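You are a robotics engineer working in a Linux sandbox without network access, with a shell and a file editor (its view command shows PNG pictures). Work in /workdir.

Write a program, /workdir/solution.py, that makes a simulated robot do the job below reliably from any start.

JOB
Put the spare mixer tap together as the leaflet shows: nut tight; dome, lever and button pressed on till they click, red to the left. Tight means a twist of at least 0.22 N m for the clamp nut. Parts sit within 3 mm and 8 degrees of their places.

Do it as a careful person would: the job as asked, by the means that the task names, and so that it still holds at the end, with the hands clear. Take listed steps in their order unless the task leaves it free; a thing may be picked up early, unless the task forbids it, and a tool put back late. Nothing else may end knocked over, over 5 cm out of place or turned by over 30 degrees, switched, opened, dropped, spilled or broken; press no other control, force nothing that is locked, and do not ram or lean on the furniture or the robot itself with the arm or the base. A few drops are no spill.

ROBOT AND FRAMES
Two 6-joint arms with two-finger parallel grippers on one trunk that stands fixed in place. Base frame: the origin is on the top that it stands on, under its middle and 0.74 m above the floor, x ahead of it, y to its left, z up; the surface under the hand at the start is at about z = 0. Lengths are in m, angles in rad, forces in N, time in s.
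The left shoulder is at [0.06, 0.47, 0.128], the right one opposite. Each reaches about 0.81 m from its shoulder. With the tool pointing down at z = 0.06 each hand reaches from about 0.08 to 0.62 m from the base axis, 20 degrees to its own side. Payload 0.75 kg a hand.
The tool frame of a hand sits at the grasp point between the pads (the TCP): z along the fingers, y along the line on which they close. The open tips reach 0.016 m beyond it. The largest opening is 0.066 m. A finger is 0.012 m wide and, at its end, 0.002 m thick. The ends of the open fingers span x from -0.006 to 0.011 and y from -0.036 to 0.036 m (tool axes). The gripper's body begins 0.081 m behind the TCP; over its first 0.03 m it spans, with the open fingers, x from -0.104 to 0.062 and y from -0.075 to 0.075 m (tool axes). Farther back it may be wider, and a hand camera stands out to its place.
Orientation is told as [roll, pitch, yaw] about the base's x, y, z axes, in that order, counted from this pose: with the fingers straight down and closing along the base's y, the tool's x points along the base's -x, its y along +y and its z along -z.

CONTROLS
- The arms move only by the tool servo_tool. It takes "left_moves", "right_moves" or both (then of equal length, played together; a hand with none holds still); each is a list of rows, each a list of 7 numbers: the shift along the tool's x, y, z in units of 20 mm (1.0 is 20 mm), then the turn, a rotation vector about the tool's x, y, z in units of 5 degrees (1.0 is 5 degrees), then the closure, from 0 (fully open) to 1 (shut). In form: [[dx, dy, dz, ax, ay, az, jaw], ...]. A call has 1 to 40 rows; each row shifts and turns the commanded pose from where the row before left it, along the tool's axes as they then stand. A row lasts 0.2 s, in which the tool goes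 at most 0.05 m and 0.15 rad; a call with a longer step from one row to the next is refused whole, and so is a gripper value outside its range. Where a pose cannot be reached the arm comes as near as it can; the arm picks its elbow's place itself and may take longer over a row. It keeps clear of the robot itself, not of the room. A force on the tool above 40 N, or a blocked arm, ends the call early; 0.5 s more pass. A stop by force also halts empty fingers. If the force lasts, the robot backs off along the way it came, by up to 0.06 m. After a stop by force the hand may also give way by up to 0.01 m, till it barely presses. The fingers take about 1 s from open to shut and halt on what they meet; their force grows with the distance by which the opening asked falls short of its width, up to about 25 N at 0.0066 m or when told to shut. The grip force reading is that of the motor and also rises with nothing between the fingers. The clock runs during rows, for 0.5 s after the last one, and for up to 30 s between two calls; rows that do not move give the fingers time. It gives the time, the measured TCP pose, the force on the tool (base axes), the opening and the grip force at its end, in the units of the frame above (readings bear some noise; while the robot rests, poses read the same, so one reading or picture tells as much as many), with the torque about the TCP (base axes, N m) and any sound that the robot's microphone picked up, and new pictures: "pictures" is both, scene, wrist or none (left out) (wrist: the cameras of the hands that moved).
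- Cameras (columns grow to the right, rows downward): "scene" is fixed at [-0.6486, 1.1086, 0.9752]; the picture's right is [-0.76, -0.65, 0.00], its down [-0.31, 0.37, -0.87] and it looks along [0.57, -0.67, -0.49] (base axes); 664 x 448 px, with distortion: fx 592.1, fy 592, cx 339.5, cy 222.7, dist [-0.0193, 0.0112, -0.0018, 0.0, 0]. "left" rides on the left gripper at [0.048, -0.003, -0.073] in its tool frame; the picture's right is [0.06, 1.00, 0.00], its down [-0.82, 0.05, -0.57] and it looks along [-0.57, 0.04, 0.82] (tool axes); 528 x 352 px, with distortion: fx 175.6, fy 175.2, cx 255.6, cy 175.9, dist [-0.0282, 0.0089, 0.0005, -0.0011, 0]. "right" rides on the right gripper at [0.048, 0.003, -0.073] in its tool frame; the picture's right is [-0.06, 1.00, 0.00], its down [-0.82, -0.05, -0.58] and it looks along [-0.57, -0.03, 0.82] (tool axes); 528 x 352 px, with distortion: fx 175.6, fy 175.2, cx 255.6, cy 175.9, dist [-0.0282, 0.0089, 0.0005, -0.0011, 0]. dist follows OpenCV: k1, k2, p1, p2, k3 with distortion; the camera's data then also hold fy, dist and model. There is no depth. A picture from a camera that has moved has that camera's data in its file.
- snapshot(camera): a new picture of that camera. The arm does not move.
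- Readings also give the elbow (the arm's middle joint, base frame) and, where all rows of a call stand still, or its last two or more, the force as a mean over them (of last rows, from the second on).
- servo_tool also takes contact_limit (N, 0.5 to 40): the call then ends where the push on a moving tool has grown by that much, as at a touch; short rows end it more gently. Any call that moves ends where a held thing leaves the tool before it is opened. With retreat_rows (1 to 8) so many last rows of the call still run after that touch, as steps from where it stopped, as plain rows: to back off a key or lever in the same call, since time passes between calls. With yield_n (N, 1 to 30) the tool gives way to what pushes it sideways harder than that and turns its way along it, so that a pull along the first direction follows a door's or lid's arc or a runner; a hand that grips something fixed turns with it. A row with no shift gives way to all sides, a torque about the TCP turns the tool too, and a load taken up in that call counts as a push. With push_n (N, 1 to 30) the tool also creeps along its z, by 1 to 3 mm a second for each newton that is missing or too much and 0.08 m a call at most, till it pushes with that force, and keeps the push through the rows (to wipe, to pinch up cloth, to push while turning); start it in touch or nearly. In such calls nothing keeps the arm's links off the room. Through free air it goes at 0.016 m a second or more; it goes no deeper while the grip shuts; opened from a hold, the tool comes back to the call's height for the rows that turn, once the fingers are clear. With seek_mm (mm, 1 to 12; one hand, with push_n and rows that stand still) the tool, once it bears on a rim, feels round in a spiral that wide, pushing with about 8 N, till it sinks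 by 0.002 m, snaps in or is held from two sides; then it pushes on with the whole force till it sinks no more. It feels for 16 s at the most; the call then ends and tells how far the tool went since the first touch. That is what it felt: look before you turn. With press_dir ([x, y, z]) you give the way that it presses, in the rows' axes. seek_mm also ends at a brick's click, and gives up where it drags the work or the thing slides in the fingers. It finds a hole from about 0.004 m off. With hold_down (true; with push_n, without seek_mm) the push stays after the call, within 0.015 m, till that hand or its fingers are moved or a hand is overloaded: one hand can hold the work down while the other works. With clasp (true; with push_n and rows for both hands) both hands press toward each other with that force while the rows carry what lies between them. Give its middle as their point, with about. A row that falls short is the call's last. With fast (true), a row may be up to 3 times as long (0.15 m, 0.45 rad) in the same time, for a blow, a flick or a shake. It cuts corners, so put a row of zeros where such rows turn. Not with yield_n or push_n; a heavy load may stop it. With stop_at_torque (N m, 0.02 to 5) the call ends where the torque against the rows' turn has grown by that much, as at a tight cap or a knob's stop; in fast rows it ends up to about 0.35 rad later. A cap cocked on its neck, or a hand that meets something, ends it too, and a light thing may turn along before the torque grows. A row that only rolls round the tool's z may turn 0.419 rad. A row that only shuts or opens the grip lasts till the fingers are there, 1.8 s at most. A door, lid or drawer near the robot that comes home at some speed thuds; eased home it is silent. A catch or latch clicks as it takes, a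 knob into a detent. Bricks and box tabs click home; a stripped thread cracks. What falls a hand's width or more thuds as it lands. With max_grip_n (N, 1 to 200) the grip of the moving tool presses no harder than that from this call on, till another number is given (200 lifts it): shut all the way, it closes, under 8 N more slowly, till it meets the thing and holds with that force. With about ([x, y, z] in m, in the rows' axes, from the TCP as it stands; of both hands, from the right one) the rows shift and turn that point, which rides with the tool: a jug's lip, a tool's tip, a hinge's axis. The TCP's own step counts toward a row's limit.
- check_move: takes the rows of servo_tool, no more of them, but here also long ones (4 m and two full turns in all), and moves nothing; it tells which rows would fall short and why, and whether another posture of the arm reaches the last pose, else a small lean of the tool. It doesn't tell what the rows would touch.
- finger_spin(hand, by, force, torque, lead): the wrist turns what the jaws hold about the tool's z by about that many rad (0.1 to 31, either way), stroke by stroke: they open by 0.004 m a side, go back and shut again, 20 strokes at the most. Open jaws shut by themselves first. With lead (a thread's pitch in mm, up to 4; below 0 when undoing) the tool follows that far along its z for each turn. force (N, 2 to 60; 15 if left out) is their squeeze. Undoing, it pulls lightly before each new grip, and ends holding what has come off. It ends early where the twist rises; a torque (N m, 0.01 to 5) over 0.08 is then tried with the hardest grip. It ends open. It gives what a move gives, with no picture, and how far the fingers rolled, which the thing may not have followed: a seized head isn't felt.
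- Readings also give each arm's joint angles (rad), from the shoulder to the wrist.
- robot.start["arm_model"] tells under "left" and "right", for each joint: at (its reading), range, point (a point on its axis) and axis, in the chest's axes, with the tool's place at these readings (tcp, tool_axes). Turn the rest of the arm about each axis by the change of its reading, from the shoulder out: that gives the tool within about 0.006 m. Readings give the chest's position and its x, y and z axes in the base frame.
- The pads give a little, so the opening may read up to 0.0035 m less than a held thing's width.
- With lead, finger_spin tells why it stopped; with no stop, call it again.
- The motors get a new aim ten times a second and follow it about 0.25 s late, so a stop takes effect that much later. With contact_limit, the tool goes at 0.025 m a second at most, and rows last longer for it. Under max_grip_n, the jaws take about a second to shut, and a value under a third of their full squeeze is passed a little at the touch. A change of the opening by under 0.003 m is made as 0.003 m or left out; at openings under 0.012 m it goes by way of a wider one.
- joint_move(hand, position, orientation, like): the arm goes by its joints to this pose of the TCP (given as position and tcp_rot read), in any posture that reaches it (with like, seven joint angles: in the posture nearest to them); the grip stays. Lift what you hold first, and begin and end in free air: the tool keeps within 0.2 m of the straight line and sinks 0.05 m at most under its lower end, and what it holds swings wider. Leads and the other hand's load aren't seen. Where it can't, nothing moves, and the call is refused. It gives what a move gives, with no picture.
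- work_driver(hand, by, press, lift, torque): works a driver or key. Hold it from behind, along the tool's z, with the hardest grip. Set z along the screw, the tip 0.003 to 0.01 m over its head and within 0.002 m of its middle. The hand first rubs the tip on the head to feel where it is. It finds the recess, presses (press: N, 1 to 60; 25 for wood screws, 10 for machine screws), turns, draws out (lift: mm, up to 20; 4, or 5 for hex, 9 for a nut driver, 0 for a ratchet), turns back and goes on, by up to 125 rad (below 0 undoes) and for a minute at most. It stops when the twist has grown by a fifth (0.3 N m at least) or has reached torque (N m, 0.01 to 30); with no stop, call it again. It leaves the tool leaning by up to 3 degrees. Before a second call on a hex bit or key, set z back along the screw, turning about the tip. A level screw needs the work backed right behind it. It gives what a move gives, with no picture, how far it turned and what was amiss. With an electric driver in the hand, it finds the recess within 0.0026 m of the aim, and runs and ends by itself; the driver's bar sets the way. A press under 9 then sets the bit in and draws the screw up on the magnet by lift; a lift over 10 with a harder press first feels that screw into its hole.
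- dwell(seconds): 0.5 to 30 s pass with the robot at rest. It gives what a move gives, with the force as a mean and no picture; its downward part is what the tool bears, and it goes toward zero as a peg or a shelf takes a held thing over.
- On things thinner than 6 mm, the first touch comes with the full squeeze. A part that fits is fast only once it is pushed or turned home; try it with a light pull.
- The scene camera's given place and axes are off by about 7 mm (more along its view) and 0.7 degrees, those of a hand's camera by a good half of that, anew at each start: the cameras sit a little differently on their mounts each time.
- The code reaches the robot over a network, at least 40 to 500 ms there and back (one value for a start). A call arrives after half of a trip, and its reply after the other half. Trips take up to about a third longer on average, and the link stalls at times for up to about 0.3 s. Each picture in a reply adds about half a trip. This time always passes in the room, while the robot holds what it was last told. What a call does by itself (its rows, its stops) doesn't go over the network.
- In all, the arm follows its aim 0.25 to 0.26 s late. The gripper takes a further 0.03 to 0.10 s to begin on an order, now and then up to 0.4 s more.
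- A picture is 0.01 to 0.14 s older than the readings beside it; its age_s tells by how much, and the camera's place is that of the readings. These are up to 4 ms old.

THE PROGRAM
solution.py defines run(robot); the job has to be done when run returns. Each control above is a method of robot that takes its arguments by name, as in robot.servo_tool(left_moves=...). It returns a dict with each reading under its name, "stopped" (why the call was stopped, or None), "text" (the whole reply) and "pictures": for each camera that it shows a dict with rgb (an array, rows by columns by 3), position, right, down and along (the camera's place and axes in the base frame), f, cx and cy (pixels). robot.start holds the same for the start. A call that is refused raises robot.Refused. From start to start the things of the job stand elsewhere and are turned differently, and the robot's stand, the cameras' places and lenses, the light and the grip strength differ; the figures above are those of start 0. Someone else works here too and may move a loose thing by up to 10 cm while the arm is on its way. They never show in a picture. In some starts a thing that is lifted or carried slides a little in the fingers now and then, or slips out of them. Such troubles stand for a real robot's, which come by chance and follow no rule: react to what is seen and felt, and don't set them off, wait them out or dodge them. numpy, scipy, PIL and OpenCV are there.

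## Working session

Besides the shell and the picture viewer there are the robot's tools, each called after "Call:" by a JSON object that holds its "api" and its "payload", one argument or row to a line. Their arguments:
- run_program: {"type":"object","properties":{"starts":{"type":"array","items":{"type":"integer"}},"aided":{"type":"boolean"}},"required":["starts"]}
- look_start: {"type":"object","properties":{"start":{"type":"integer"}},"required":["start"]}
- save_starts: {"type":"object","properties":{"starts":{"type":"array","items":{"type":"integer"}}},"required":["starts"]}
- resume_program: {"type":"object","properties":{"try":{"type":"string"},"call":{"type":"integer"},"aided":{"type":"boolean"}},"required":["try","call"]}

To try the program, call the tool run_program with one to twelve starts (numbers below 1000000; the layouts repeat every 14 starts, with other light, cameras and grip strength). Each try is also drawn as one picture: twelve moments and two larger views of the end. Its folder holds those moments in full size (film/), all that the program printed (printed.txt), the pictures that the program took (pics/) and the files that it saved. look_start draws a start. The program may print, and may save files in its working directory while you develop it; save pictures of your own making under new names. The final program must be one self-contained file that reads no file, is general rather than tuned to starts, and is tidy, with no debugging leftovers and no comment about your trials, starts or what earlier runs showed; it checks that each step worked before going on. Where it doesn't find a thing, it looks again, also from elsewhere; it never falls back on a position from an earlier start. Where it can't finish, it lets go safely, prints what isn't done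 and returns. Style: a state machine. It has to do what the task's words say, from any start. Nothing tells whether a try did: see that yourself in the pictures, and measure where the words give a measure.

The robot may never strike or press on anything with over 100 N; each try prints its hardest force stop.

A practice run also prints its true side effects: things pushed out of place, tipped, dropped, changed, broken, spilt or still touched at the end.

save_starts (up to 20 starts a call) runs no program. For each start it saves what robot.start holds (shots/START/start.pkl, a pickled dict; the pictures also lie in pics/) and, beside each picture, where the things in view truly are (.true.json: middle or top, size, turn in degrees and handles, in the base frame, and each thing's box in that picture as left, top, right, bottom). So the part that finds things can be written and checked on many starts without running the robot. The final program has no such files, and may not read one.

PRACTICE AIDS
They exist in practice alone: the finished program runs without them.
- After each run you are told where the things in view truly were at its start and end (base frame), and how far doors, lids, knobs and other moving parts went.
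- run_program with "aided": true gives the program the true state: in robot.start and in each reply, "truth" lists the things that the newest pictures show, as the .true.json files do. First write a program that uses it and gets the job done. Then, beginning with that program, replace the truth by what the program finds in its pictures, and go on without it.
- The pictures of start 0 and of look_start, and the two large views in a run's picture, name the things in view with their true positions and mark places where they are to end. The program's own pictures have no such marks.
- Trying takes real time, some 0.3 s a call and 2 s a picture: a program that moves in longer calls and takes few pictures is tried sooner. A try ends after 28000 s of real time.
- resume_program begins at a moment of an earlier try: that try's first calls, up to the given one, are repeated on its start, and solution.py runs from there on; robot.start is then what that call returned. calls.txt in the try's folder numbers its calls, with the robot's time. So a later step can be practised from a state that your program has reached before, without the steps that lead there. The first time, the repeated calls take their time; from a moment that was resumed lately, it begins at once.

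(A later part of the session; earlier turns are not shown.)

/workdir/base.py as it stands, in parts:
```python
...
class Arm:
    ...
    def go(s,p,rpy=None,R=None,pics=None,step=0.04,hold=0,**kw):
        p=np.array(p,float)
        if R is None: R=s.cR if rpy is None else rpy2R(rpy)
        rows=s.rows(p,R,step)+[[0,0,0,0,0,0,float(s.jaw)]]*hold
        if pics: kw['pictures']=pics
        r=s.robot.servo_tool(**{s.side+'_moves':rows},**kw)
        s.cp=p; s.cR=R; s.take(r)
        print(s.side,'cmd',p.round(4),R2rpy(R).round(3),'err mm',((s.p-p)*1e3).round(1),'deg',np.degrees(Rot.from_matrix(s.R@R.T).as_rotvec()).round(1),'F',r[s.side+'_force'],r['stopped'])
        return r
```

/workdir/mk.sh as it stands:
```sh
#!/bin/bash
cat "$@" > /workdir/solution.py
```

View /workdir/v/a.png

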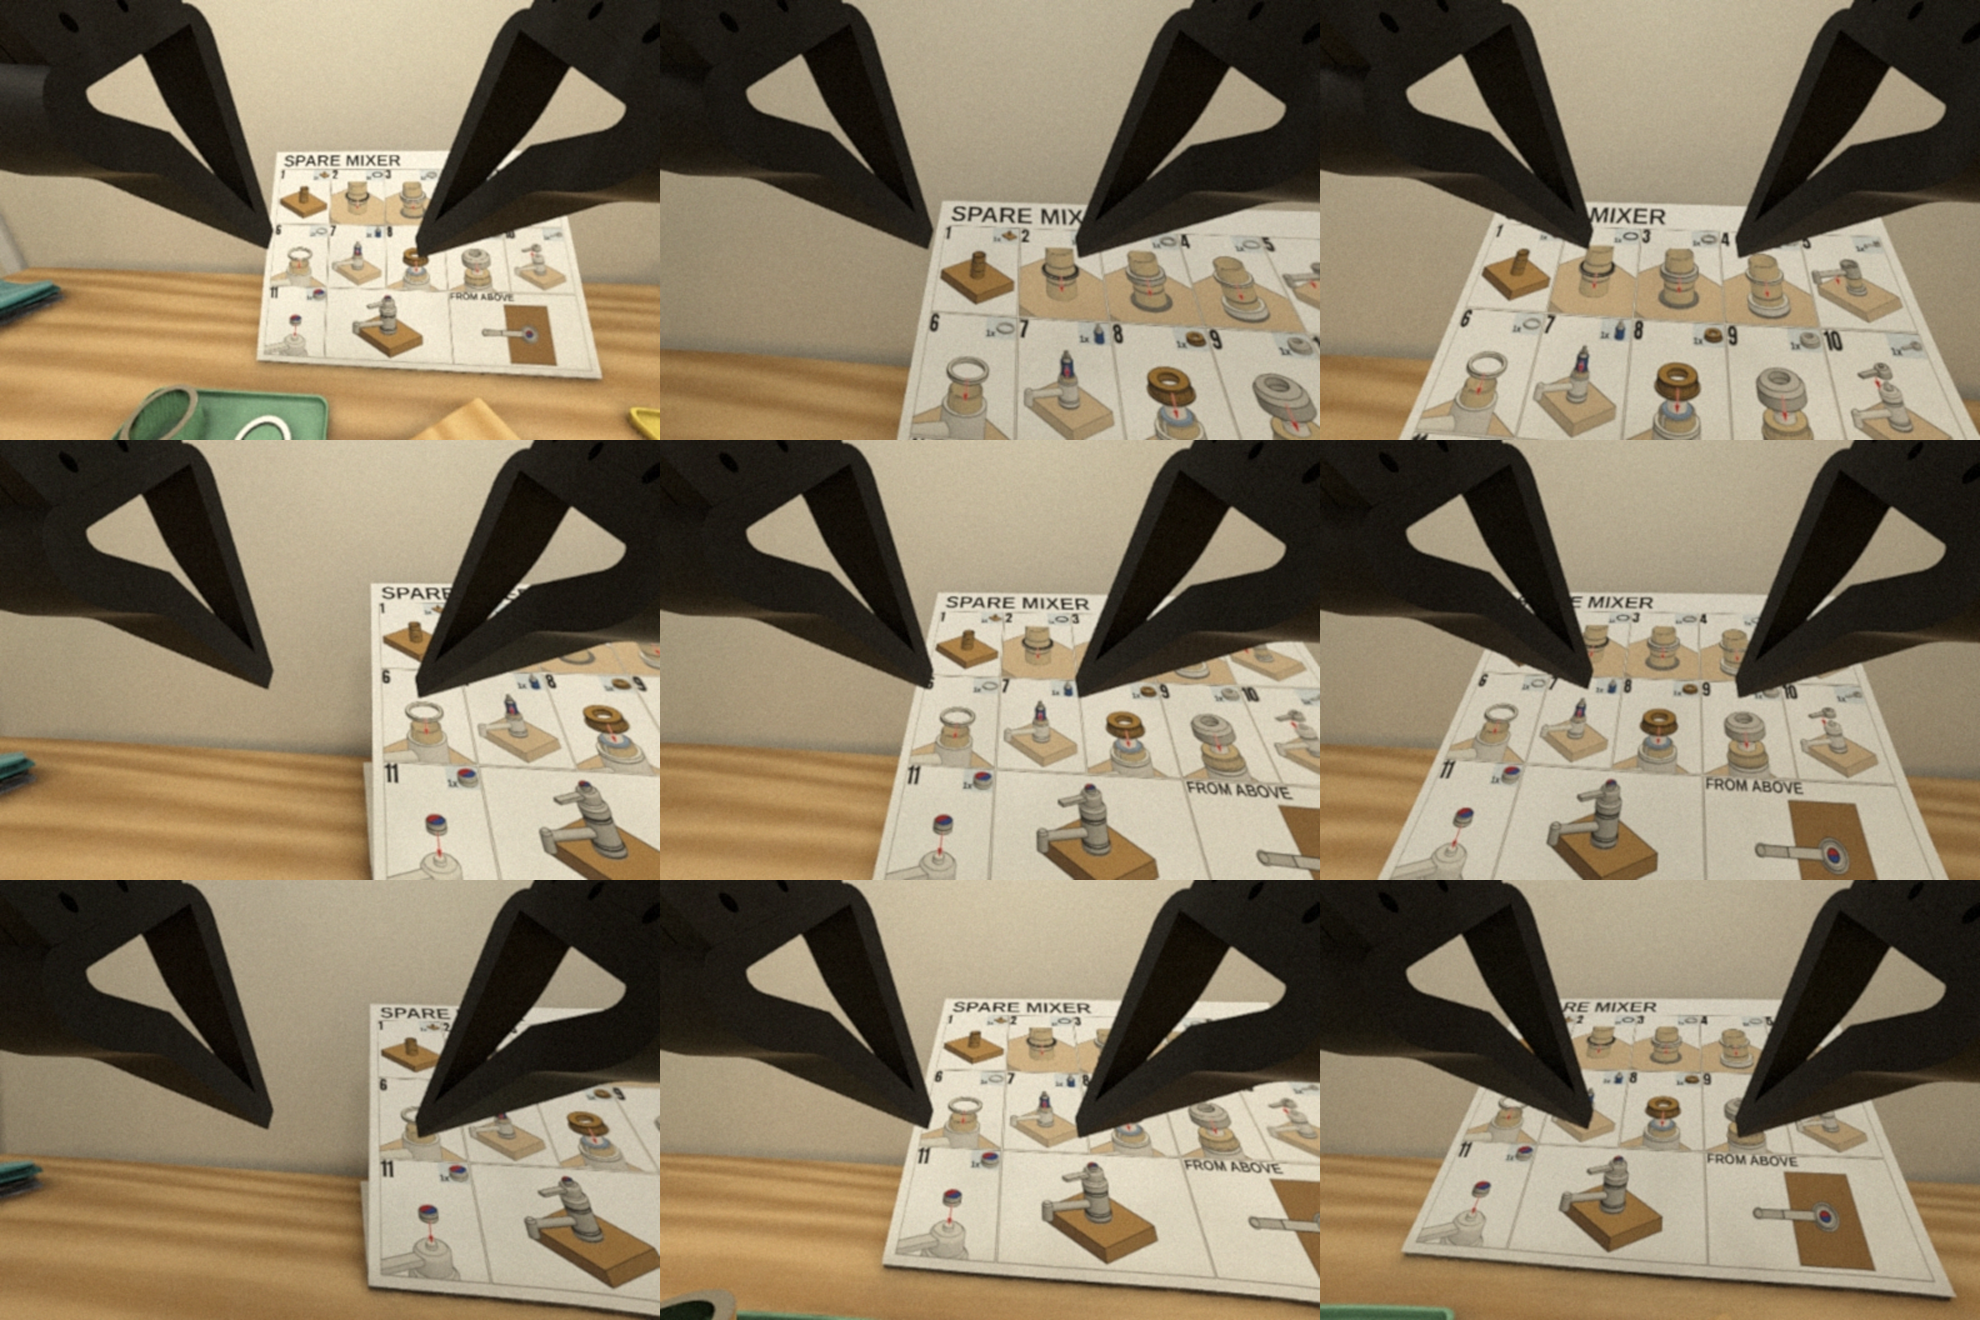

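View /workdir/v/b.png

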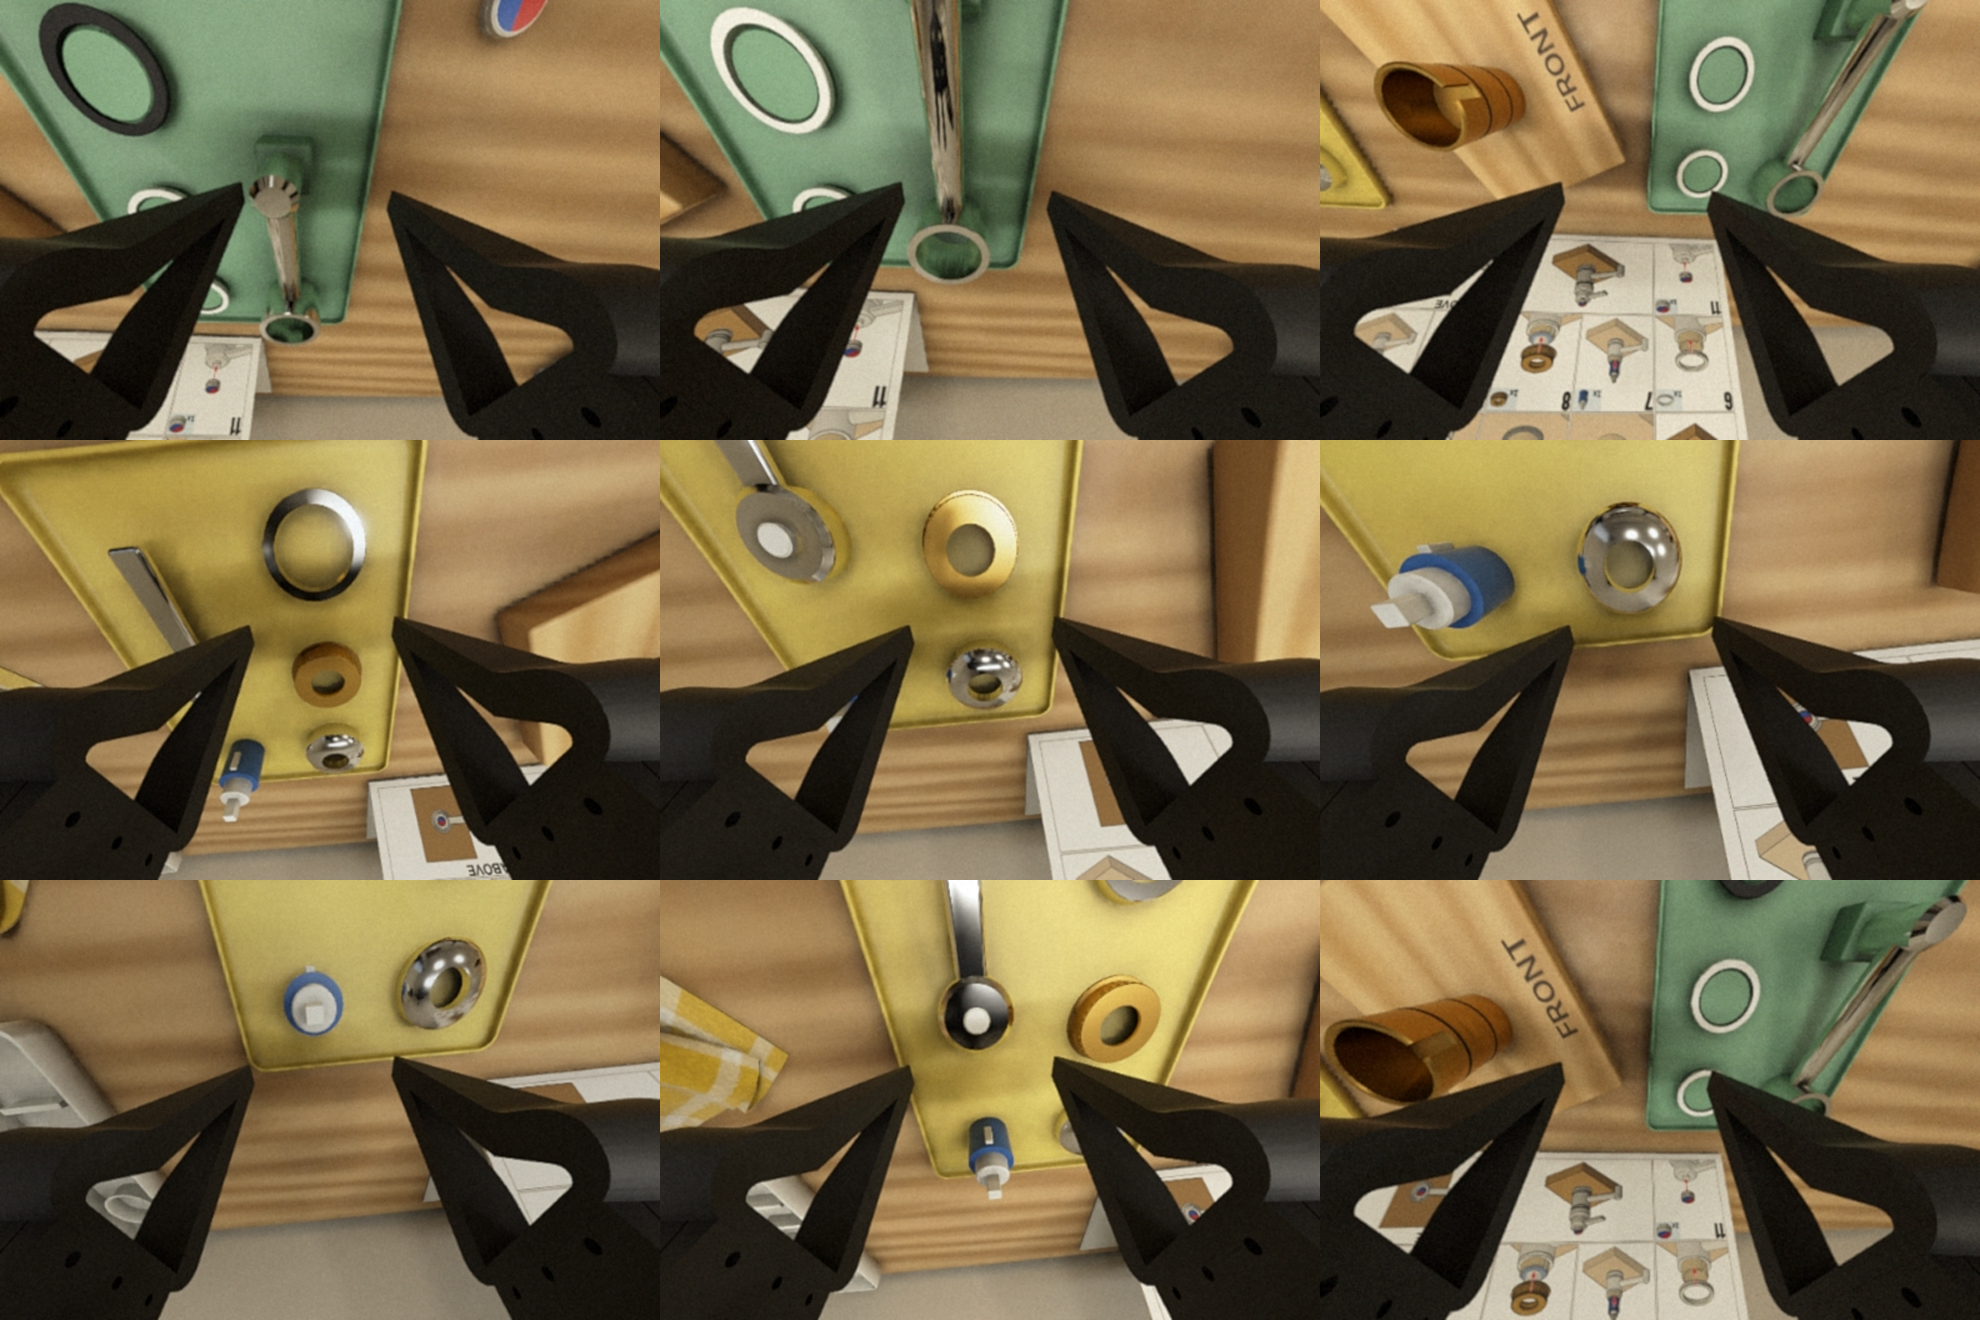

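```bash
cd /workdir; cat >> base.py <<'E'
class Log:
    """wraps the robot and logs every call"""
    def __init__(s,robot):
        s._r=robot; s.start=robot.start; s.Refused=robot.Refused; s.log=[('start',{},robot.start,None)]; s.note=None
    def __getattr__(s,n):
        f=getattr(s._r,n)
        def g(**k):
            r=f(**k); s.log.append((n,k,r,s.note)); return r
        return g
    def save(s): pickle.dump(s.log,open('log.pkl','wb'))
E
cat > e2.py <<'E'
def run(robot):
    robot=Log(robot)
    try: run2(robot)
    finally: robot.save()
def run2(robot):
    L=Arm(robot,'left'); Rr=Arm(robot,'right')
    rng=np.random.default_rng(0)
    Rr.go([0.25,-0.35,0.25],[0,0,0])
    c=np.array([0.35,0,0.19])
    L.go(c,[0,0,0])
    p=c.copy(); a=np.zeros(3)
    for i in range(70):
        sc=rng.choice([0.001,0.003,0.008])
        p=c+np.clip(p-c+rng.normal(size=3)*sc,-0.03,0.03)
        a=np.clip(a+rng.normal(size=3)*sc*3*(i%2),-0.08,0.08)
        L.go(p,a,hold=int(rng.choice([0,0,2])),pics='wrist' if i%5==0 else None)
    for yaw in (-3.6,-3,-2.4,-1.8,-1.2,-0.6,0,0.6,1.2,1.7):
        for d,z in ((0.025,0.2),(0.0,0.145)):
            L.go([0.352+d*np.cos(yaw),-0.004+d*np.sin(yaw),z],[0,0,yaw],hold=1,pics='wrist')
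        L.go([0.352,0,0.2])
    L.go([0.3,0.1,0.2],[0,0,0])
    # side views of the body
    for yaw in (-1.1,-0.5):
        u=np.array([np.cos(yaw),np.sin(yaw),0])
        L.go(np.array([0.352,-0.004,0.2])-u*0.06,[0,-0.7,yaw])
        L.go(np.array([0.352,-0.004,0.12])-u*0.05,[0,-0.7,yaw],hold=1,pics='wrist')
        L.go(np.array([0.352,-0.004,0.2])-u*0.06,[0,-0.7,yaw])
    L.go([0.3,0.2,0.2],[0,0,0])
    for p,yaw in (([0.26,0.176,0.05],0),([0.345,0.177,0.05],0),([0.44,0.266,0.1],0),([0.425,0.27,0.09],1.57),([0.35,0.27,0.1],1.57),([0.215,0.373,0.04],0),([0.35,0.24,0.2],0)):
        L.go([p[0],p[1],0.14],[0,0,yaw]); L.go(p,pics='wrist',hold=1); L.go([p[0],p[1],0.14])
    L.go([0.25,0.35,0.25],[0,0,0])
    for p,yaw in (([0.265,-0.229,0.05],0),([0.35,-0.23,0.055],0),([0.44,-0.232,0.06],0),([0.435,-0.32,0.1],0),([0.422,-0.32,0.1],-1.57),([0.335,-0.318,0.065],0),([0.3,-0.318,0.065],-1.57),([0.35,-0.27,0.2],0)):
        Rr.go([p[0],p[1],0.14],[0,0,yaw]); Rr.go(p,pics='wrist',hold=1); Rr.go([p[0],p[1],0.14])
    Rr.go([0.33,-0.15,0.2],[0,0,0])
    for yaw in (-1.5,-0.7,0,0.7,1.5,2.3,3.1,3.7):
        for d,z in ((0.025,0.2),(0.0,0.145)):
            Rr.go([0.352+d*np.cos(yaw),-0.004+d*np.sin(yaw),z],[0,0,yaw],hold=1,pics='wrist')
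        Rr.go([0.352,0,0.2])
E
sed -i 's/        print(s.side,/        if r["stopped"] or np.linalg.norm(s.p-p)>0.025: print(r["text"][:300],s.side,/' base.py
./mk.sh base.py e2.py
```

```text
(no output)
```

Call:
{"api": "run_program", "payload": {
  "starts": [0],
  "aided": true
}}

```text
start 0: the program ran to its end; ended at 224 s after 181 calls; force stops 2, the hardest at 41 N; side effects: none; picture: runs/003_start0/film.png
truly, at the start (base frame, m): tap body middle [0.352, -0.004, 0.054], turned -153.0 degrees; base seal middle [0.241, 0.176, 0.014], turned -89.0 degrees; chrome plinth middle [0.249, -0.229, 0.009], turned -91.0 degrees; bearing ring middle [0.329, 0.177, 0.015], turned -89.0 degrees; swivel spout middle [0.36, 0.266, 0.033], turned -89.0 degrees; bearing ring middle [0.417, 0.179, 0.015], turned -89.0 degrees; tap cartridge middle [0.422, -0.32, 0.036], turned -91.0 degrees; clamp nut middle [0.337, -0.23, 0.012], turned -91.0 degrees; chrome dome middle [0.425, -0.232, 0.015], turned -91.0 degrees; tap lever middle [0.288, -0.318, 0.018], turned -91.0 degrees; index button middle [0.2, 0.373, 0.006], turned -87.0 degrees; green tray middle [0.328, 0.221, 0.013], turned -89.0 degrees; yellow tray middle [0.336, -0.274, 0.006], turned -91.0 degrees; tap leaflet middle [0.607, 0.014, 0.133], turned -90.0 degrees
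truly, at the end (base frame, m): tap body middle [0.279, 0.026, 0.054], turned -161.0 degrees; base seal middle [0.241, 0.176, 0.014], turned -89.0 degrees; chrome plinth middle [0.249, -0.229, 0.009], turned -91.0 degrees; bearing ring middle [0.329, 0.177, 0.015], turned -89.0 degrees; swivel spout middle [0.36, 0.266, 0.033], turned -89.0 degrees; bearing ring middle [0.417, 0.179, 0.015], turned -89.0 degrees; tap cartridge middle [0.422, -0.32, 0.036], turned -91.0 degrees; clamp nut middle [0.337, -0.23, 0.012], turned -91.0 degrees; chrome dome middle [0.425, -0.232, 0.015], turned -91.0 degrees; tap lever middle [0.288, -0.318, 0.018], turned -91.0 degrees; index button middle [0.2, 0.373, 0.006], turned -87.0 degrees; green tray middle [0.328, 0.221, 0.013], turned -89.0 degrees; yellow tray middle [0.336, -0.274, 0.006], turned -91.0 degrees; tap leaflet middle [0.607, 0.014, 0.133], turned -90.0 degrees
348]
left_force: [1.0, -1.0, 0.2]
left_ft_torque: [-0.03, 0.0, 0.0]
left_grip_width: 0.0659
left_gripper_force: 0.1
left_joint angles: [1.187, -0.559, 0.0, 2.103, 0.003, 1.473, 1.532]
left_elbow: [0.0189, 0.57, 0. right cmd [ 0.327 -0.003  0.2  ] [0.  0.  3.1] err mm [-32.7  37.7 -26.1] deg [   1.2    0.4 -138.8] F [-4.6, -9.3, -1.7] None
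time_s: 218.5
left_position: [0.1403, 0.2695, 0.2236]
left_tcp_rot: [-0.122, -0.002, 0.348]
left_force: [0.7, -0.4, 0.9]
left_ft_torque: [-0.04, 0.0, 0.0]
left_grip_width: 0.0659
left_gripper_force: 0.1
left_joint angles: [1.187, -0.559, 0.0, 2.103, 0.003, 1.473, 1.532]
left_elbow: [0.0189, 0.5709,  right cmd [ 0.352 -0.004  0.145] [0.  0.  3.1] err mm [-73.8  21.8 -46.3] deg [  -0.7   -1.6 -138.8] F [10.3, 23.6, 1.8] None
time_s: 219.6
left_position: [0.1403, 0.2696, 0.2236]
left_tcp_rot: [-0.122, -0.002, 0.348]
left_force: [0.6, -0.8, -0.4]
left_ft_torque: [-0.02, 0.03, -0.02]
left_grip_width: 0.0659
left_gripper_force: 0.1
left_joint angles: [1.187, -0.559, 0.0, 2.103, 0.003, 1.473, 1.532]
left_elbow: [0.0189, 0.57 right cmd [0.352 0.    0.2  ] [0.  0.  3.1] err mm [-74.7  15.5 -50.2] deg [  -1.    -1.8 -138.8] F [-0.5, 0.0, -6.8] None
time_s: 221.4
left_position: [0.1403, 0.2696, 0.2236]
left_tcp_rot: [-0.124, -0.002, 0.347]
left_force: [0.1, -2.3, 0.3]
left_ft_torque: [-0.03, -0.01, -0.03]
left_grip_width: 0.0659
left_gripper_force: 0.1
left_joint angles: [1.187, -0.559, 0.0, 2.103, 0.003, 1.473, 1.532]
left_elbow: [0.0189, 0.57 right cmd [ 0.3308 -0.0172  0.2   ] [ 0.     0.    -2.583] err mm [-47.3  57.3 -28.3] deg [   1.1    0.2 -139.2] F [0.9, -0.1, 2.7] None
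time_s: 222.8
left_position: [0.1403, 0.2696, 0.2237]
left_tcp_rot: [-0.124, -0.002, 0.347]
left_force: [0.4, -1.9, 0.0]
left_ft_torque: [-0.02, 0.03, -0.02]
left_grip_width: 0.0659
left_gripper_force: 0.0
left_joint angles: [1.187, -0.559, 0.0, 2.103, 0.003, 1.473, 1.532]
left_elbow: [0.0189, 0.570 right cmd [ 0.352 -0.004  0.145] [ 0.     0.    -2.583] err mm [-77.2  22.5 -46.6] deg [  -0.5   -1.6 -138.8] F [10.0, 23.4, 1.0] None
time_s: 223.9
left_position: [0.1403, 0.2696, 0.2237]
left_tcp_rot: [-0.124, -0.002, 0.347]
left_force: [0.9, -2.1, 0.5]
left_ft_torque: [-0.06, 0.0, -0.02]
left_grip_width: 0.0659
left_gripper_force: 0.0
left_joint angles: [1.187, -0.559, 0.0, 2.103, 0.003, 1.473, 1.532]
left_elbow: [0.0189, 0.5709 right cmd [0.352 0.    0.2  ] [ 0.     0.    -2.583] err mm [-75.1  15.7 -49.3] deg [  -0.6   -1.7 -138.8] F [-1.2, -1.5, -7.6] None
```

```bash
cd /workdir; ls runs/003_start0; python3 - <<'E'
import pickle,numpy as np
from base import *
L=pickle.load(open('runs/003_start0/log.pkl','rb'))
for i,(n,k,r,_) in enumerate(L):
    if i<70: continue
    side='left' if 'left_moves' in k else 'right'
    extra=[l for l in r['text'].split('\n') if not l.startswith(('time_s','left_','right_','chest'))and 'joints allow' not in l]
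    tr=[t for t in r.get('truth',[]) if t['name']=='tap body'] if isinstance(r.get('truth'),list) else r.get('truth')
    if extra or r['stopped'] or (i<100):print(i,side,r[side+'_position'],r[side+'_tcp_rot'],r[side+'_joint angles'][6],r['stopped'],extra,(tr[0]['centre'],tr[0]['yaw']) if tr else None)
E
```

```text
calls.txt
film
film.png
log.pkl
pics
printed.txt
solution.py
70 left [0.3329, 0.0116, 0.2018] [-0.061, -0.016, -0.014] 1.016 None [] ([0.352, -0.004, 0.054], -153.0)
71 left [0.331, 0.0059, 0.1583] [-0.04, -0.002, -0.014] 1.023 None [] ([0.352, -0.004, 0.054], -153.0)
72 left [0.3316, 0.0044, 0.1562] [-0.047, -0.005, 0.0] 1.035 None [] ([0.352, -0.004, 0.054], -153.0)
73 left [0.3232, 0.0301, 0.1707] [-0.005, 0.007, 2.025] 3.056 None ['left hand out of reach, approached as far as the arm can: row 17 (row 17: joint 6 at its end (1 is at the shoulder); short by 0.003 m and 0.122 rad)'] ([0.352, -0.004, 0.054], -153.0)
74 left [0.3346, 0.0091, 0.1346] [-0.007, 0.03, 2.023] 3.058 None [] ([0.352, -0.004, 0.054], -153.0)
75 left [0.3357, 0.0112, 0.1884] [-0.007, 0.038, 2.025] 3.054 None [] ([0.352, -0.004, 0.054], -153.0)
76 left [0.3358, 0.0114, 0.1889] [-0.009, 0.038, 2.028] 3.058 None ['left hand out of reach, approached as far as the arm can: row 1 (row 1: joint 6 at its end (1 is at the shoulder); short by 0.006 m and 0.122 rad)'] ([0.352, -0.004, 0.054], -153.0)
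77 left [0.3493, -0.0106, 0.1357] [-0.007, 0.033, 2.032] 3.06 None [] ([0.352, -0.004, 0.054], -153.0)
78 left [0.3488, -0.0084, 0.1772] [-0.005, 0.033, 2.032] 3.06 None ['left hand out of reach, approached as far as the arm can: row 2 (row 2: joint 6 at its end (1 is at the shoulder); short by 0.01 m and 0.0 rad)'] ([0.352, -0.004, 0.054], -153.0)
79 left [0.3489, -0.0084, 0.1802] [-0.007, 0.04, 2.032] 3.06 None ['left hand out of reach, approached as far as the arm can: row 1 (row 1: joint 6 at its end (1 is at the shoulder); short by 0.006 m and 0.122 rad)'] ([0.352, -0.004, 0.054], -153.0)
80 left [0.3547, -0.0178, 0.1546] [-0.007, 0.038, 2.032] 3.06 None ['left hand out of reach, approached as far as the arm can: row 2 (row 2: joint 6 at its end (1 is at the shoulder); short by 0.031 m and 0.0 rad)'] ([0.352, -0.004, 0.054], -153.0)
81 left [0.3549, -0.0178, 0.1544] [-0.007, 0.038, 2.032] 3.058 None ['left hand out of reach, approached as far as the arm can: row 1 (row 1: joint 6 at its end (1 is at the shoulder); short by 0.025 m and 0.0 rad)'] ([0.352, -0.004, 0.054], -153.0)
82 left [0.3548, -0.0171, 0.1516] [-0.005, 0.03, 2.031] 3.058 None ['left hand out of reach, approached as far as the arm can: row 1 (row 1: joint 6 at its end (1 is at the shoulder); short by 0.006 m and 0.122 rad)'] ([0.352, -0.004, 0.054], -153.0)
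83 left [0.3589, -0.023, 0.1383] [-0.007, 0.04, 2.032] 3.058 None ['left hand out of reach, approached as far as the arm can: row 1 (row 1: joint 6 at its end (1 is at the shoulder); short by 0.01 m and 0.0 rad)'] ([0.352, -0.004, 0.054], -153.0)
84 left [0.3589, -0.0229, 0.1337] [-0.005, 0.033, 2.032] 3.058 None ['left hand out of reach, approached as far as the arm can: row 1 (row 1: joint 6 at its end (1 is at the shoulder); short by 0.025 m and 0.0 rad)'] ([0.352, -0.004, 0.054], -153.0)
85 left [0.3589, -0.0229, 0.1336] [-0.005, 0.032, 2.032] 3.058 None ['left hand out of reach, approached as far as the arm can: row 1 (row 1: joint 6 at its end (1 is at the shoulder); short by 0.006 m and 0.122 rad)'] ([0.352, -0.004, 0.054], -153.0)
86 left [0.3609, -0.025, 0.133] [-0.007, 0.044, 2.032] 3.056 None ['left hand out of reach, approached as far as the arm can: row 1 (row 1: joint 6 at its end (1 is at the shoulder); short by 0.021 m and 0.0 rad)'] ([0.352, -0.004, 0.054], -153.0)
87 left [0.3609, -0.0248, 0.1323] [-0.007, 0.042, 2.038] 3.061 None ['left hand out of reach, approached as far as the arm can: row 1 (row 1: joint 6 at its end (1 is at the shoulder); short by 0.023 m and 0.0 rad)'] ([0.352, -0.004, 0.054], -153.0)
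88 left [0.3606, -0.0243, 0.1323] [-0.007, 0.04, 2.039] 3.061 None ['left hand out of reach, approached as far as the arm can: row 1 (row 1: joint 6 at its end (1 is at the shoulder); short by 0.006 m and 0.122 rad)'] ([0.352, -0.004, 0.054], -153.0)
89 left [0.3628, -0.028, 0.1165] [-0.007, 0.035, 2.038] 3.061 None ['left hand out of reach, approached as far as the arm can: row 1 (row 1: joint 6 at its end (1 is at the shoulder); short by 0.01 m and 0.0 rad)'] ([0.352, -0.004, 0.054], -153.0)
90 left [0.3624, -0.0276, 0.1166] [-0.007, 0.031, 2.038] 3.063 None ['left hand out of reach, approached as far as the arm can: row 1 (row 1: joint 6 at its end (1 is at the shoulder); short by 0.018 m and 0.0 rad)'] ([0.352, -0.004, 0.054], -153.0)
91 left [0.3623, -0.0272, 0.1175] [-0.007, 0.031, 2.038] 3.063 None ['left hand out of reach, approached as far as the arm can: row 1 (row 1: joint 6 at its end (1 is at the shoulder); short by 0.005 m and 0.122 rad)'] ([0.352, -0.004, 0.054], -153.0)
92 left [0.3631, -0.0285, 0.115] [-0.007, 0.035, 2.039] 3.063 None ['left hand out of reach, approached as far as the arm can: row 1 (row 1: joint 6 at its end (1 is at the shoulder); short by 0.02 m and 0.0 rad)'] ([0.352, -0.004, 0.054], -153.0)
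93 left [0.3631, -0.0286, 0.115] [-0.007, 0.035, 2.039] 3.063 None ['left hand out of reach, approached as far as the arm can: row 1 (row 1: joint 6 at its end (1 is at the shoulder); short by 0.019 m and 0.0 rad)'] ([0.352, -0.004, 0.054], -153.0)
94 left [0.3629, -0.0284, 0.115] [-0.007, 0.033, 2.039] 3.063 None ['left hand out of reach, approached as far as the arm can: row 1 (row 1: joint 6 at its end (1 is at the shoulder); short by 0.004 m and 0.122 rad)'] ([0.352, -0.004, 0.054], -153.0)
95 left [0.3635, -0.0296, 0.1119] [-0.007, 0.037, 2.039] 3.063 None ['left hand out of reach, approached as far as the arm can: row 1 (row 1: joint 6 at its end (1 is at the shoulder); short by 0.021 m and 0.0 rad)'] ([0.352, -0.004, 0.054], -153.0)
96 left [0.3623, -0.0276, 0.1175] [-0.007, 0.035, 2.038] 3.063 None ['left hand out of reach, approached as far as the arm can: row 1 (row 1: joint 6 at its end (1 is at the shoulder); short by 0.018 m and 0.0 rad)'] ([0.352, -0.004, 0.054], -153.0)
97 left [0.3623, -0.027, 0.1013] [-0.003, 0.012, 2.039] 3.063 None ['left hand out of reach, approached as far as the arm can: row 1 (row 1: joint 6 at its end (1 is at the shoulder); short by 0.005 m and 0.122 rad)'] ([0.352, -0.004, 0.054], -153.0)
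98 left [0.3658, -0.0323, 0.1037] [-0.005, 0.042, 2.039] 3.063 None ['left hand out of reach, approached as far as the arm can: row 1 (row 1: joint 6 at its end (1 is at the shoulder); short by 0.01 m and 0.0 rad)'] ([0.352, -0.004, 0.054], -153.0)
99 left [0.3657, -0.0321, 0.1038] [-0.005, 0.039, 2.038] 3.063 None ['left hand out of reach, approached as far as the arm can: row 1 (row 1: joint 6 at its end (1 is at the shoulder); short by 0.02 m and 0.0 rad)'] ([0.352, -0.004, 0.054], -153.0)
100 left [0.3646, -0.0309, 0.1031] [-0.005, 0.032, 2.04] 3.063 None ['left hand out of reach, approached as far as the arm can: row 1 (row 1: joint 6 at its end (1 is at the shoulder); short by 0.006 m and 0.122 rad)'] ([0.352, -0.004, 0.054], -153.0)
101 left [0.3664, -0.0336, 0.1002] [-0.005, 0.042, 2.04] 3.063 None ['left hand out of reach, approached as far as the arm can: row 1 (row 1: joint 6 at its end (1 is at the shoulder); short by 0.019 m and 0.0 rad)'] ([0.352, -0.004, 0.054], -153.0)
102 left [0.3648, -0.0306, 0.088] [-0.003, 0.007, 2.04] 3.063 None ['left hand out of reach, approached as far as the arm can: row 1 (row 1: joint 6 at its end (1 is at the shoulder); short by 0.018 m and 0.0 rad)'] ([0.352, -0.004, 0.054], -153.0)
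105 left [0.3273, -0.0058, 0.0663] [-0.057, -0.766, -0.705] 1.154 stopped in row 4 (left hand): the force on the tool passed its limit at 40 N (the readings are from after the stop); the commanded pose is now the measured one ['stops so far: 1, the hardest at 40 N', 'stopped in row 4 (left hand): the force on the tool passed its limit at 40 N (the readings are from after the stop); the commanded pose is now the measured one'] ([0.279, 0.025, 0.054], -161.0)
106 left [0.3148, 0.0091, 0.1292] [-0.035, -0.743, -0.731] 0.833 None ['stops so far: 1, the hardest at 40 N'] ([0.279, 0.026, 0.054], -161.0)
107 left [0.3013, -0.0221, 0.1503] [-0.094, -0.736, -0.094] 1.499 None ['stops so far: 1, the hardest at 40 N'] ([0.279, 0.026, 0.054], -161.0)
108 left [0.3185, -0.0367, 0.0991] [-0.11, -0.777, -0.101] 1.606 None ['stops so far: 1, the hardest at 40 N'] ([0.279, 0.026, 0.054], -161.0)
109 left [0.3015, -0.0245, 0.1272] [-0.049, -0.724, -0.117] 1.508 None ['stops so far: 1, the hardest at 40 N'] ([0.279, 0.026, 0.054], -161.0)
110 left [0.2428, 0.136, 0.1285] [-0.077, 0.003, 0.345] 1.4 None ['stops so far: 1, the hardest at 40 N'] ([0.279, 0.026, 0.054], -161.0)
111 left [0.2154, 0.099, 0.0843] [-0.096, 0.0, 0.351] 1.518 None ['stops so far: 1, the hardest at 40 N'] ([0.279, 0.026, 0.054], -161.0)
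112 left [0.2185, 0.0891, 0.0455] [-0.121, -0.002, 0.349] 1.52 stopped in row 4 (left hand): the force on the tool passed its limit at 41 N (the readings are from after the stop); the commanded pose is now the measured one ['stops so far: 2, the hardest at 41 N', 'stopped in row 4 (left hand): the force on the tool passed its limit at 41 N (the readings are from after the stop); the commanded pose is now the measured one'] ([0.279, 0.026, 0.054], -161.0)
113 left [0.2133, 0.1015, 0.1219] [-0.091, -0.002, 0.349] 1.522 None ['stops so far: 2, the hardest at 41 N'] ([0.279, 0.026, 0.054], -161.0)
114 left [0.2908, 0.1312, 0.1378] [-0.122, -0.001, 0.349] 1.295 None ['stops so far: 2, the hardest at 41 N'] ([0.279, 0.026, 0.054], -161.0)
115 left [0.2984, 0.1192, 0.053] [-0.131, -0.002, 0.353] 1.29 None ['stops so far: 2, the hardest at 41 N'] ([0.279, 0.026, 0.054], -161.0)
116 left [0.2923, 0.1308, 0.1225] [-0.093, 0.012, 0.351] 1.288 None ['stops so far: 2, the hardest at 41 N'] ([0.279, 0.026, 0.054], -161.0)
117 left [0.3524, 0.2443, 0.1193] [-0.105, 0.018, 0.349] 0.935 None ['stops so far: 2, the hardest at 41 N'] ([0.279, 0.026, 0.054], -161.0)
118 left [0.3566, 0.2421, 0.0909] [-0.131, -0.002, 0.352] 0.925 None ['stops so far: 2, the hardest at 41 N'] ([0.279, 0.026, 0.054], -161.0)
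119 left [0.3499, 0.2469, 0.114] [-0.101, 0.024, 0.347] 0.925 None ['stops so far: 2, the hardest at 41 N'] ([0.279, 0.026, 0.054], -161.0)
120 left [0.3383, 0.2429, 0.1189] [0.014, 0.109, 1.921] 2.532 None ['stops so far: 2, the hardest at 41 N'] ([0.279, 0.026, 0.054], -161.0)
121 left [0.3402, 0.2378, 0.0821] [-0.007, 0.129, 1.922] 2.538 None ['stops so far: 2, the hardest at 41 N'] ([0.279, 0.026, 0.054], -161.0)
122 left [0.3349, 0.2451, 0.1129] [0.019, 0.099, 1.925] 2.538 None ['stops so far: 2, the hardest at 41 N'] ([0.279, 0.026, 0.054], -161.0)
123 left [0.2688, 0.2191, 0.1192] [0.007, 0.105, 1.923] 2.749 None ['stops so far: 2, the hardest at 41 N'] ([0.279, 0.026, 0.054], -161.0)
124 left [0.2698, 0.2143, 0.0908] [-0.004, 0.134, 1.921] 2.749 None ['stops so far: 2, the hardest at 41 N'] ([0.279, 0.026, 0.054], -161.0)
125 left [0.2645, 0.2201, 0.1148] [0.012, 0.101, 1.918] 2.749 None ['stops so far: 2, the hardest at 41 N'] ([0.279, 0.026, 0.054], -161.0)
126 left [0.1071, 0.2665, 0.1124] [-0.122, -0.002, 0.358] 1.728 None ['stops so far: 2, the hardest at 41 N'] ([0.279, 0.026, 0.054], -161.0)
127 left [0.1105, 0.2538, 0.0203] [-0.138, 0.0, 0.346] 1.726 None ['stops so far: 2, the hardest at 41 N'] ([0.279, 0.026, 0.054], -161.0)
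128 left [0.1049, 0.2706, 0.1067] [-0.108, -0.009, 0.348] 1.73 None ['stops so far: 2, the hardest at 41 N'] ([0.279, 0.026, 0.054], -161.0)
129 left [0.2743, 0.1896, 0.1291] [-0.126, 0.0, 0.347] 1.223 None ['stops so far: 2, the hardest at 41 N'] ([0.279, 0.026, 0.054], -161.0)
130 left [0.2727, 0.1948, 0.1764] [-0.096, 0.012, 0.346] 1.222 None ['stops so far: 2, the hardest at 41 N'] ([0.279, 0.026, 0.054], -161.0)
131 left [0.2791, 0.1885, 0.1345] [-0.131, -0.002, 0.353] 1.22 None ['stops so far: 2, the hardest at 41 N'] ([0.279, 0.026, 0.054], -161.0)
132 left [0.1425, 0.2656, 0.2227] [-0.122, 0.002, 0.349] 1.529 None ['stops so far: 2, the hardest at 41 N'] ([0.279, 0.026, 0.054], -161.0)
133 right [0.2626, -0.2335, 0.1413] [0.007, -0.005, -0.003] 0.864 None ['stops so far: 2, the hardest at 41 N'] ([0.279, 0.026, 0.054], -161.0)
134 right [0.2663, -0.2285, 0.0551] [0.014, -0.014, -0.005] 0.869 None ['stops so far: 2, the hardest at 41 N'] ([0.279, 0.026, 0.054], -161.0)
135 right [0.2629, -0.2315, 0.1309] [-0.013, 0.01, -0.004] 0.867 None ['stops so far: 2, the hardest at 41 N'] ([0.279, 0.026, 0.054], -161.0)
136 right [0.3464, -0.2328, 0.1408] [0.007, -0.007, 0.0] 0.691 None ['stops so far: 2, the hardest at 41 N'] ([0.279, 0.026, 0.054], -161.0)
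137 right [0.3513, -0.2305, 0.0611] [0.01, -0.012, 0.0] 0.688 None ['stops so far: 2, the hardest at 41 N'] ([0.279, 0.026, 0.054], -161.0)
138 right [0.3501, -0.2309, 0.1297] [-0.014, 0.017, 0.0] 0.688 None ['stops so far: 2, the hardest at 41 N'] ([0.279, 0.026, 0.054], -161.0)
139 right [0.4377, -0.2326, 0.1438] [0.005, -0.005, 0.0] 0.56 None ['stops so far: 2, the hardest at 41 N'] ([0.279, 0.026, 0.054], -161.0)
140 right [0.442, -0.2319, 0.0673] [0.01, -0.013, 0.0] 0.555 None ['stops so far: 2, the hardest at 41 N'] ([0.279, 0.026, 0.054], -161.0)
141 right [0.4388, -0.2336, 0.1254] [-0.012, 0.024, 0.002] 0.555 None ['stops so far: 2, the hardest at 41 N'] ([0.279, 0.026, 0.054], -161.0)
142 right [0.4362, -0.3192, 0.1302] [-0.003, 0.021, 0.0] 0.377 None ['stops so far: 2, the hardest at 41 N'] ([0.279, 0.026, 0.054], -161.0)
143 right [0.4349, -0.3205, 0.105] [0.011, -0.011, -0.002] 0.375 None ['stops so far: 2, the hardest at 41 N'] ([0.279, 0.026, 0.054], -161.0)
144 right [0.4323, -0.3219, 0.1272] [-0.003, 0.026, 0.0] 0.374 None ['stops so far: 2, the hardest at 41 N'] ([0.279, 0.026, 0.054], -161.0)
145 right [0.4233, -0.3213, 0.1322] [-0.019, 0.0, -1.569] 1.951 None ['stops so far: 2, the hardest at 41 N'] ([0.279, 0.026, 0.054], -161.0)
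146 right [0.4231, -0.3216, 0.1065] [0.011, 0.012, -1.573] 1.951 None ['stops so far: 2, the hardest at 41 N'] ([0.279, 0.026, 0.054], -161.0)
147 right [0.4195, -0.3223, 0.128] [-0.026, -0.002, -1.573] 1.955 None ['stops so far: 2, the hardest at 41 N'] ([0.279, 0.026, 0.054], -161.0)
148 right [0.3358, -0.3194, 0.1361] [0.003, 0.01, -0.012] 0.504 None ['stops so far: 2, the hardest at 41 N'] ([0.279, 0.026, 0.054], -161.0)
149 right [0.3375, -0.3187, 0.0712] [0.012, -0.012, -0.007] 0.499 None ['stops so far: 2, the hardest at 41 N'] ([0.279, 0.026, 0.054], -161.0)
150 right [0.3338, -0.3198, 0.1302] [-0.003, 0.019, -0.005] 0.499 None ['stops so far: 2, the hardest at 41 N'] ([0.279, 0.026, 0.054], -161.0)
151 right [0.3017, -0.3196, 0.1363] [-0.009, 0.0, -1.567] 2.117 None ['stops so far: 2, the hardest at 41 N'] ([0.279, 0.026, 0.054], -161.0)
152 right [0.3032, -0.3184, 0.069] [0.012, 0.014, -1.571] 2.121 None ['stops so far: 2, the hardest at 41 N'] ([0.279, 0.026, 0.054], -161.0)
153 right [0.2984, -0.32, 0.1295] [-0.016, -0.002, -1.569] 2.122 None ['stops so far: 2, the hardest at 41 N'] ([0.279, 0.026, 0.054], -161.0)
154 right [0.349, -0.2732, 0.1408] [0.01, -0.005, -0.009] 0.6 None ['stops so far: 2, the hardest at 41 N'] ([0.279, 0.026, 0.054], -161.0)
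155 right [0.3492, -0.2724, 0.1913] [-0.007, 0.021, -0.005] 0.6 None ['stops so far: 2, the hardest at 41 N'] ([0.279, 0.026, 0.054], -161.0)
156 right [0.35, -0.2719, 0.1475] [0.012, -0.009, -0.007] 0.6 None ['stops so far: 2, the hardest at 41 N'] ([0.279, 0.026, 0.054], -161.0)
157 right [0.3282, -0.1548, 0.202] [0.007, -0.003, -0.002] 0.866 None ['stops so far: 2, the hardest at 41 N'] ([0.279, 0.026, 0.054], -161.0)
158 right [0.3554, -0.0327, 0.2025] [0.003, 0.0, -1.503] 2.478 None ['stops so far: 2, the hardest at 41 N'] ([0.279, 0.026, 0.054], -161.0)
159 right [0.3535, -0.0071, 0.1505] [0.007, 0.005, -1.501] 2.508 None ['stops so far: 2, the hardest at 41 N'] ([0.279, 0.026, 0.054], -161.0)
160 right [0.3538, -0.0042, 0.1837] [0.006, 0.002, -1.503] 2.51 None ['right hand out of reach, approached as far as the arm can: row 2 (row 2: the arm is stretched; short by 0.018 m and 0.0 rad)', 'stops so far: 2, the hardest at 41 N'] ([0.279, 0.026, 0.054], -161.0)
161 right [0.3701, -0.0219, 0.1638] [-0.028, -0.007, -0.705] 1.67 None ['stops so far: 2, the hardest at 41 N'] ([0.279, 0.026, 0.054], -161.0)
162 right [0.3517, -0.0085, 0.1087] [-0.026, -0.007, -0.703] 1.71 None ['stops so far: 2, the hardest at 41 N'] ([0.279, 0.026, 0.054], -161.0)
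163 right [0.3511, -0.0039, 0.184] [0.01, -0.002, -0.703] 1.716 None ['stops so far: 2, the hardest at 41 N'] ([0.279, 0.026, 0.054], -161.0)
164 right [0.354, -0.0047, 0.1837] [0.005, -0.005, -0.524] 1.531 None ['right hand out of reach, approached as far as the arm can: row 2 (row 2: the arm is stretched; short by 0.004 m and 0.052 rad)', 'stops so far: 2, the hardest at 41 N'] ([0.279, 0.026, 0.054], -161.0)
165 right [0.3366, 0.0073, 0.1087] [-0.033, -0.005, -0.525] 1.573 None ['stops so far: 2, the hardest at 41 N'] ([0.279, 0.026, 0.054], -161.0)
166 right [0.3375, 0.0092, 0.1767] [0.007, -0.005, -0.525] 1.571 None ['right hand out of reach, approached as far as the arm can: row 2 (row 2: the arm is stretched; short by 0.007 m and 0.0 rad)', 'stops so far: 2, the hardest at 41 N'] ([0.279, 0.026, 0.054], -161.0)
167 right [0.3389, 0.0089, 0.1736] [0.002, -0.007, -0.356] 1.398 None ['right hand out of reach, approached as far as the arm can: row 2 (row 2: the arm is stretched; short by 0.003 m and 0.052 rad)', 'stops so far: 2, the hardest at 41 N'] ([0.279, 0.026, 0.054], -161.0)
168 right [0.3181, 0.0159, 0.1012] [-0.032, -0.003, -0.356] 1.44 None ['stops so far: 2, the hardest at 41 N'] ([0.279, 0.026, 0.054], -161.0)
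169 right [0.3188, 0.0178, 0.1753] [0.007, -0.009, -0.356] 1.44 None ['stops so far: 2, the hardest at 41 N'] ([0.279, 0.026, 0.054], -161.0)
170 right [0.3219, 0.018, 0.175] [0.002, -0.007, -0.182] 1.26 None ['right hand out of reach, approached as far as the arm can: row 2 (row 2: the arm is stretched; short by 0.003 m and 0.052 rad)', 'stops so far: 2, the hardest at 41 N'] ([0.279, 0.026, 0.054], -161.0)
171 right [0.3023, 0.0199, 0.0991] [-0.03, 0.002, -0.18] 1.292 None ['stops so far: 2, the hardest at 41 N'] ([0.279, 0.026, 0.054], -161.0)
172 right [0.3025, 0.0213, 0.1753] [0.007, -0.009, -0.18] 1.293 None ['stops so far: 2, the hardest at 41 N'] ([0.279, 0.026, 0.054], -161.0)
173 right [0.3074, 0.0268, 0.1742] [0.005, -0.012, 0.105] 1.004 None ['right hand out of reach, approached as far as the arm can: row 3 (row 3: the arm is stretched; short by 0.003 m and 0.052 rad)', 'stops so far: 2, the hardest at 41 N'] ([0.279, 0.026, 0.054], -161.0)
174 right [0.2848, 0.0233, 0.1006] [-0.026, 0.007, 0.106] 1.037 None ['stops so far: 2, the hardest at 41 N'] ([0.279, 0.026, 0.054], -161.0)
175 right [0.2857, 0.0212, 0.1637] [-0.01, -0.002, 0.106] 1.033 None ['stops so far: 2, the hardest at 41 N'] ([0.279, 0.026, 0.054], -161.0)
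176 right [0.2943, 0.0347, 0.1739] [0.0, -0.017, 0.677] 0.459 None ['right hand out of reach, approached as far as the arm can: row 6 (row 6: the arm is stretched; short by 0.006 m and 0.122 rad)', 'stops so far: 2, the hardest at 41 N'] ([0.279, 0.026, 0.054], -161.0)
177 right [0.2782, 0.0178, 0.0987] [-0.017, 0.016, 0.677] 0.475 None ['stops so far: 2, the hardest at 41 N'] ([0.279, 0.026, 0.054], -161.0)
178 right [0.2773, 0.0155, 0.1498] [-0.019, 0.021, 0.677] 0.473 None ['stops so far: 2, the hardest at 41 N'] ([0.279, 0.026, 0.054], -161.0)
179 right [0.2835, 0.0401, 0.1717] [-0.01, -0.011, 1.271] -0.113 None ['stops so far: 2, the hardest at 41 N'] ([0.279, 0.026, 0.054], -161.0)
180 right [0.2748, 0.0185, 0.0984] [-0.007, 0.021, 1.278] -0.117 None ['stops so far: 2, the hardest at 41 N'] ([0.279, 0.026, 0.054], -161.0)
181 right [0.2769, 0.0157, 0.1507] [-0.007, 0.023, 1.278] -0.126 None ['stops so far: 2, the hardest at 41 N'] ([0.279, 0.026, 0.054], -161.0)
```

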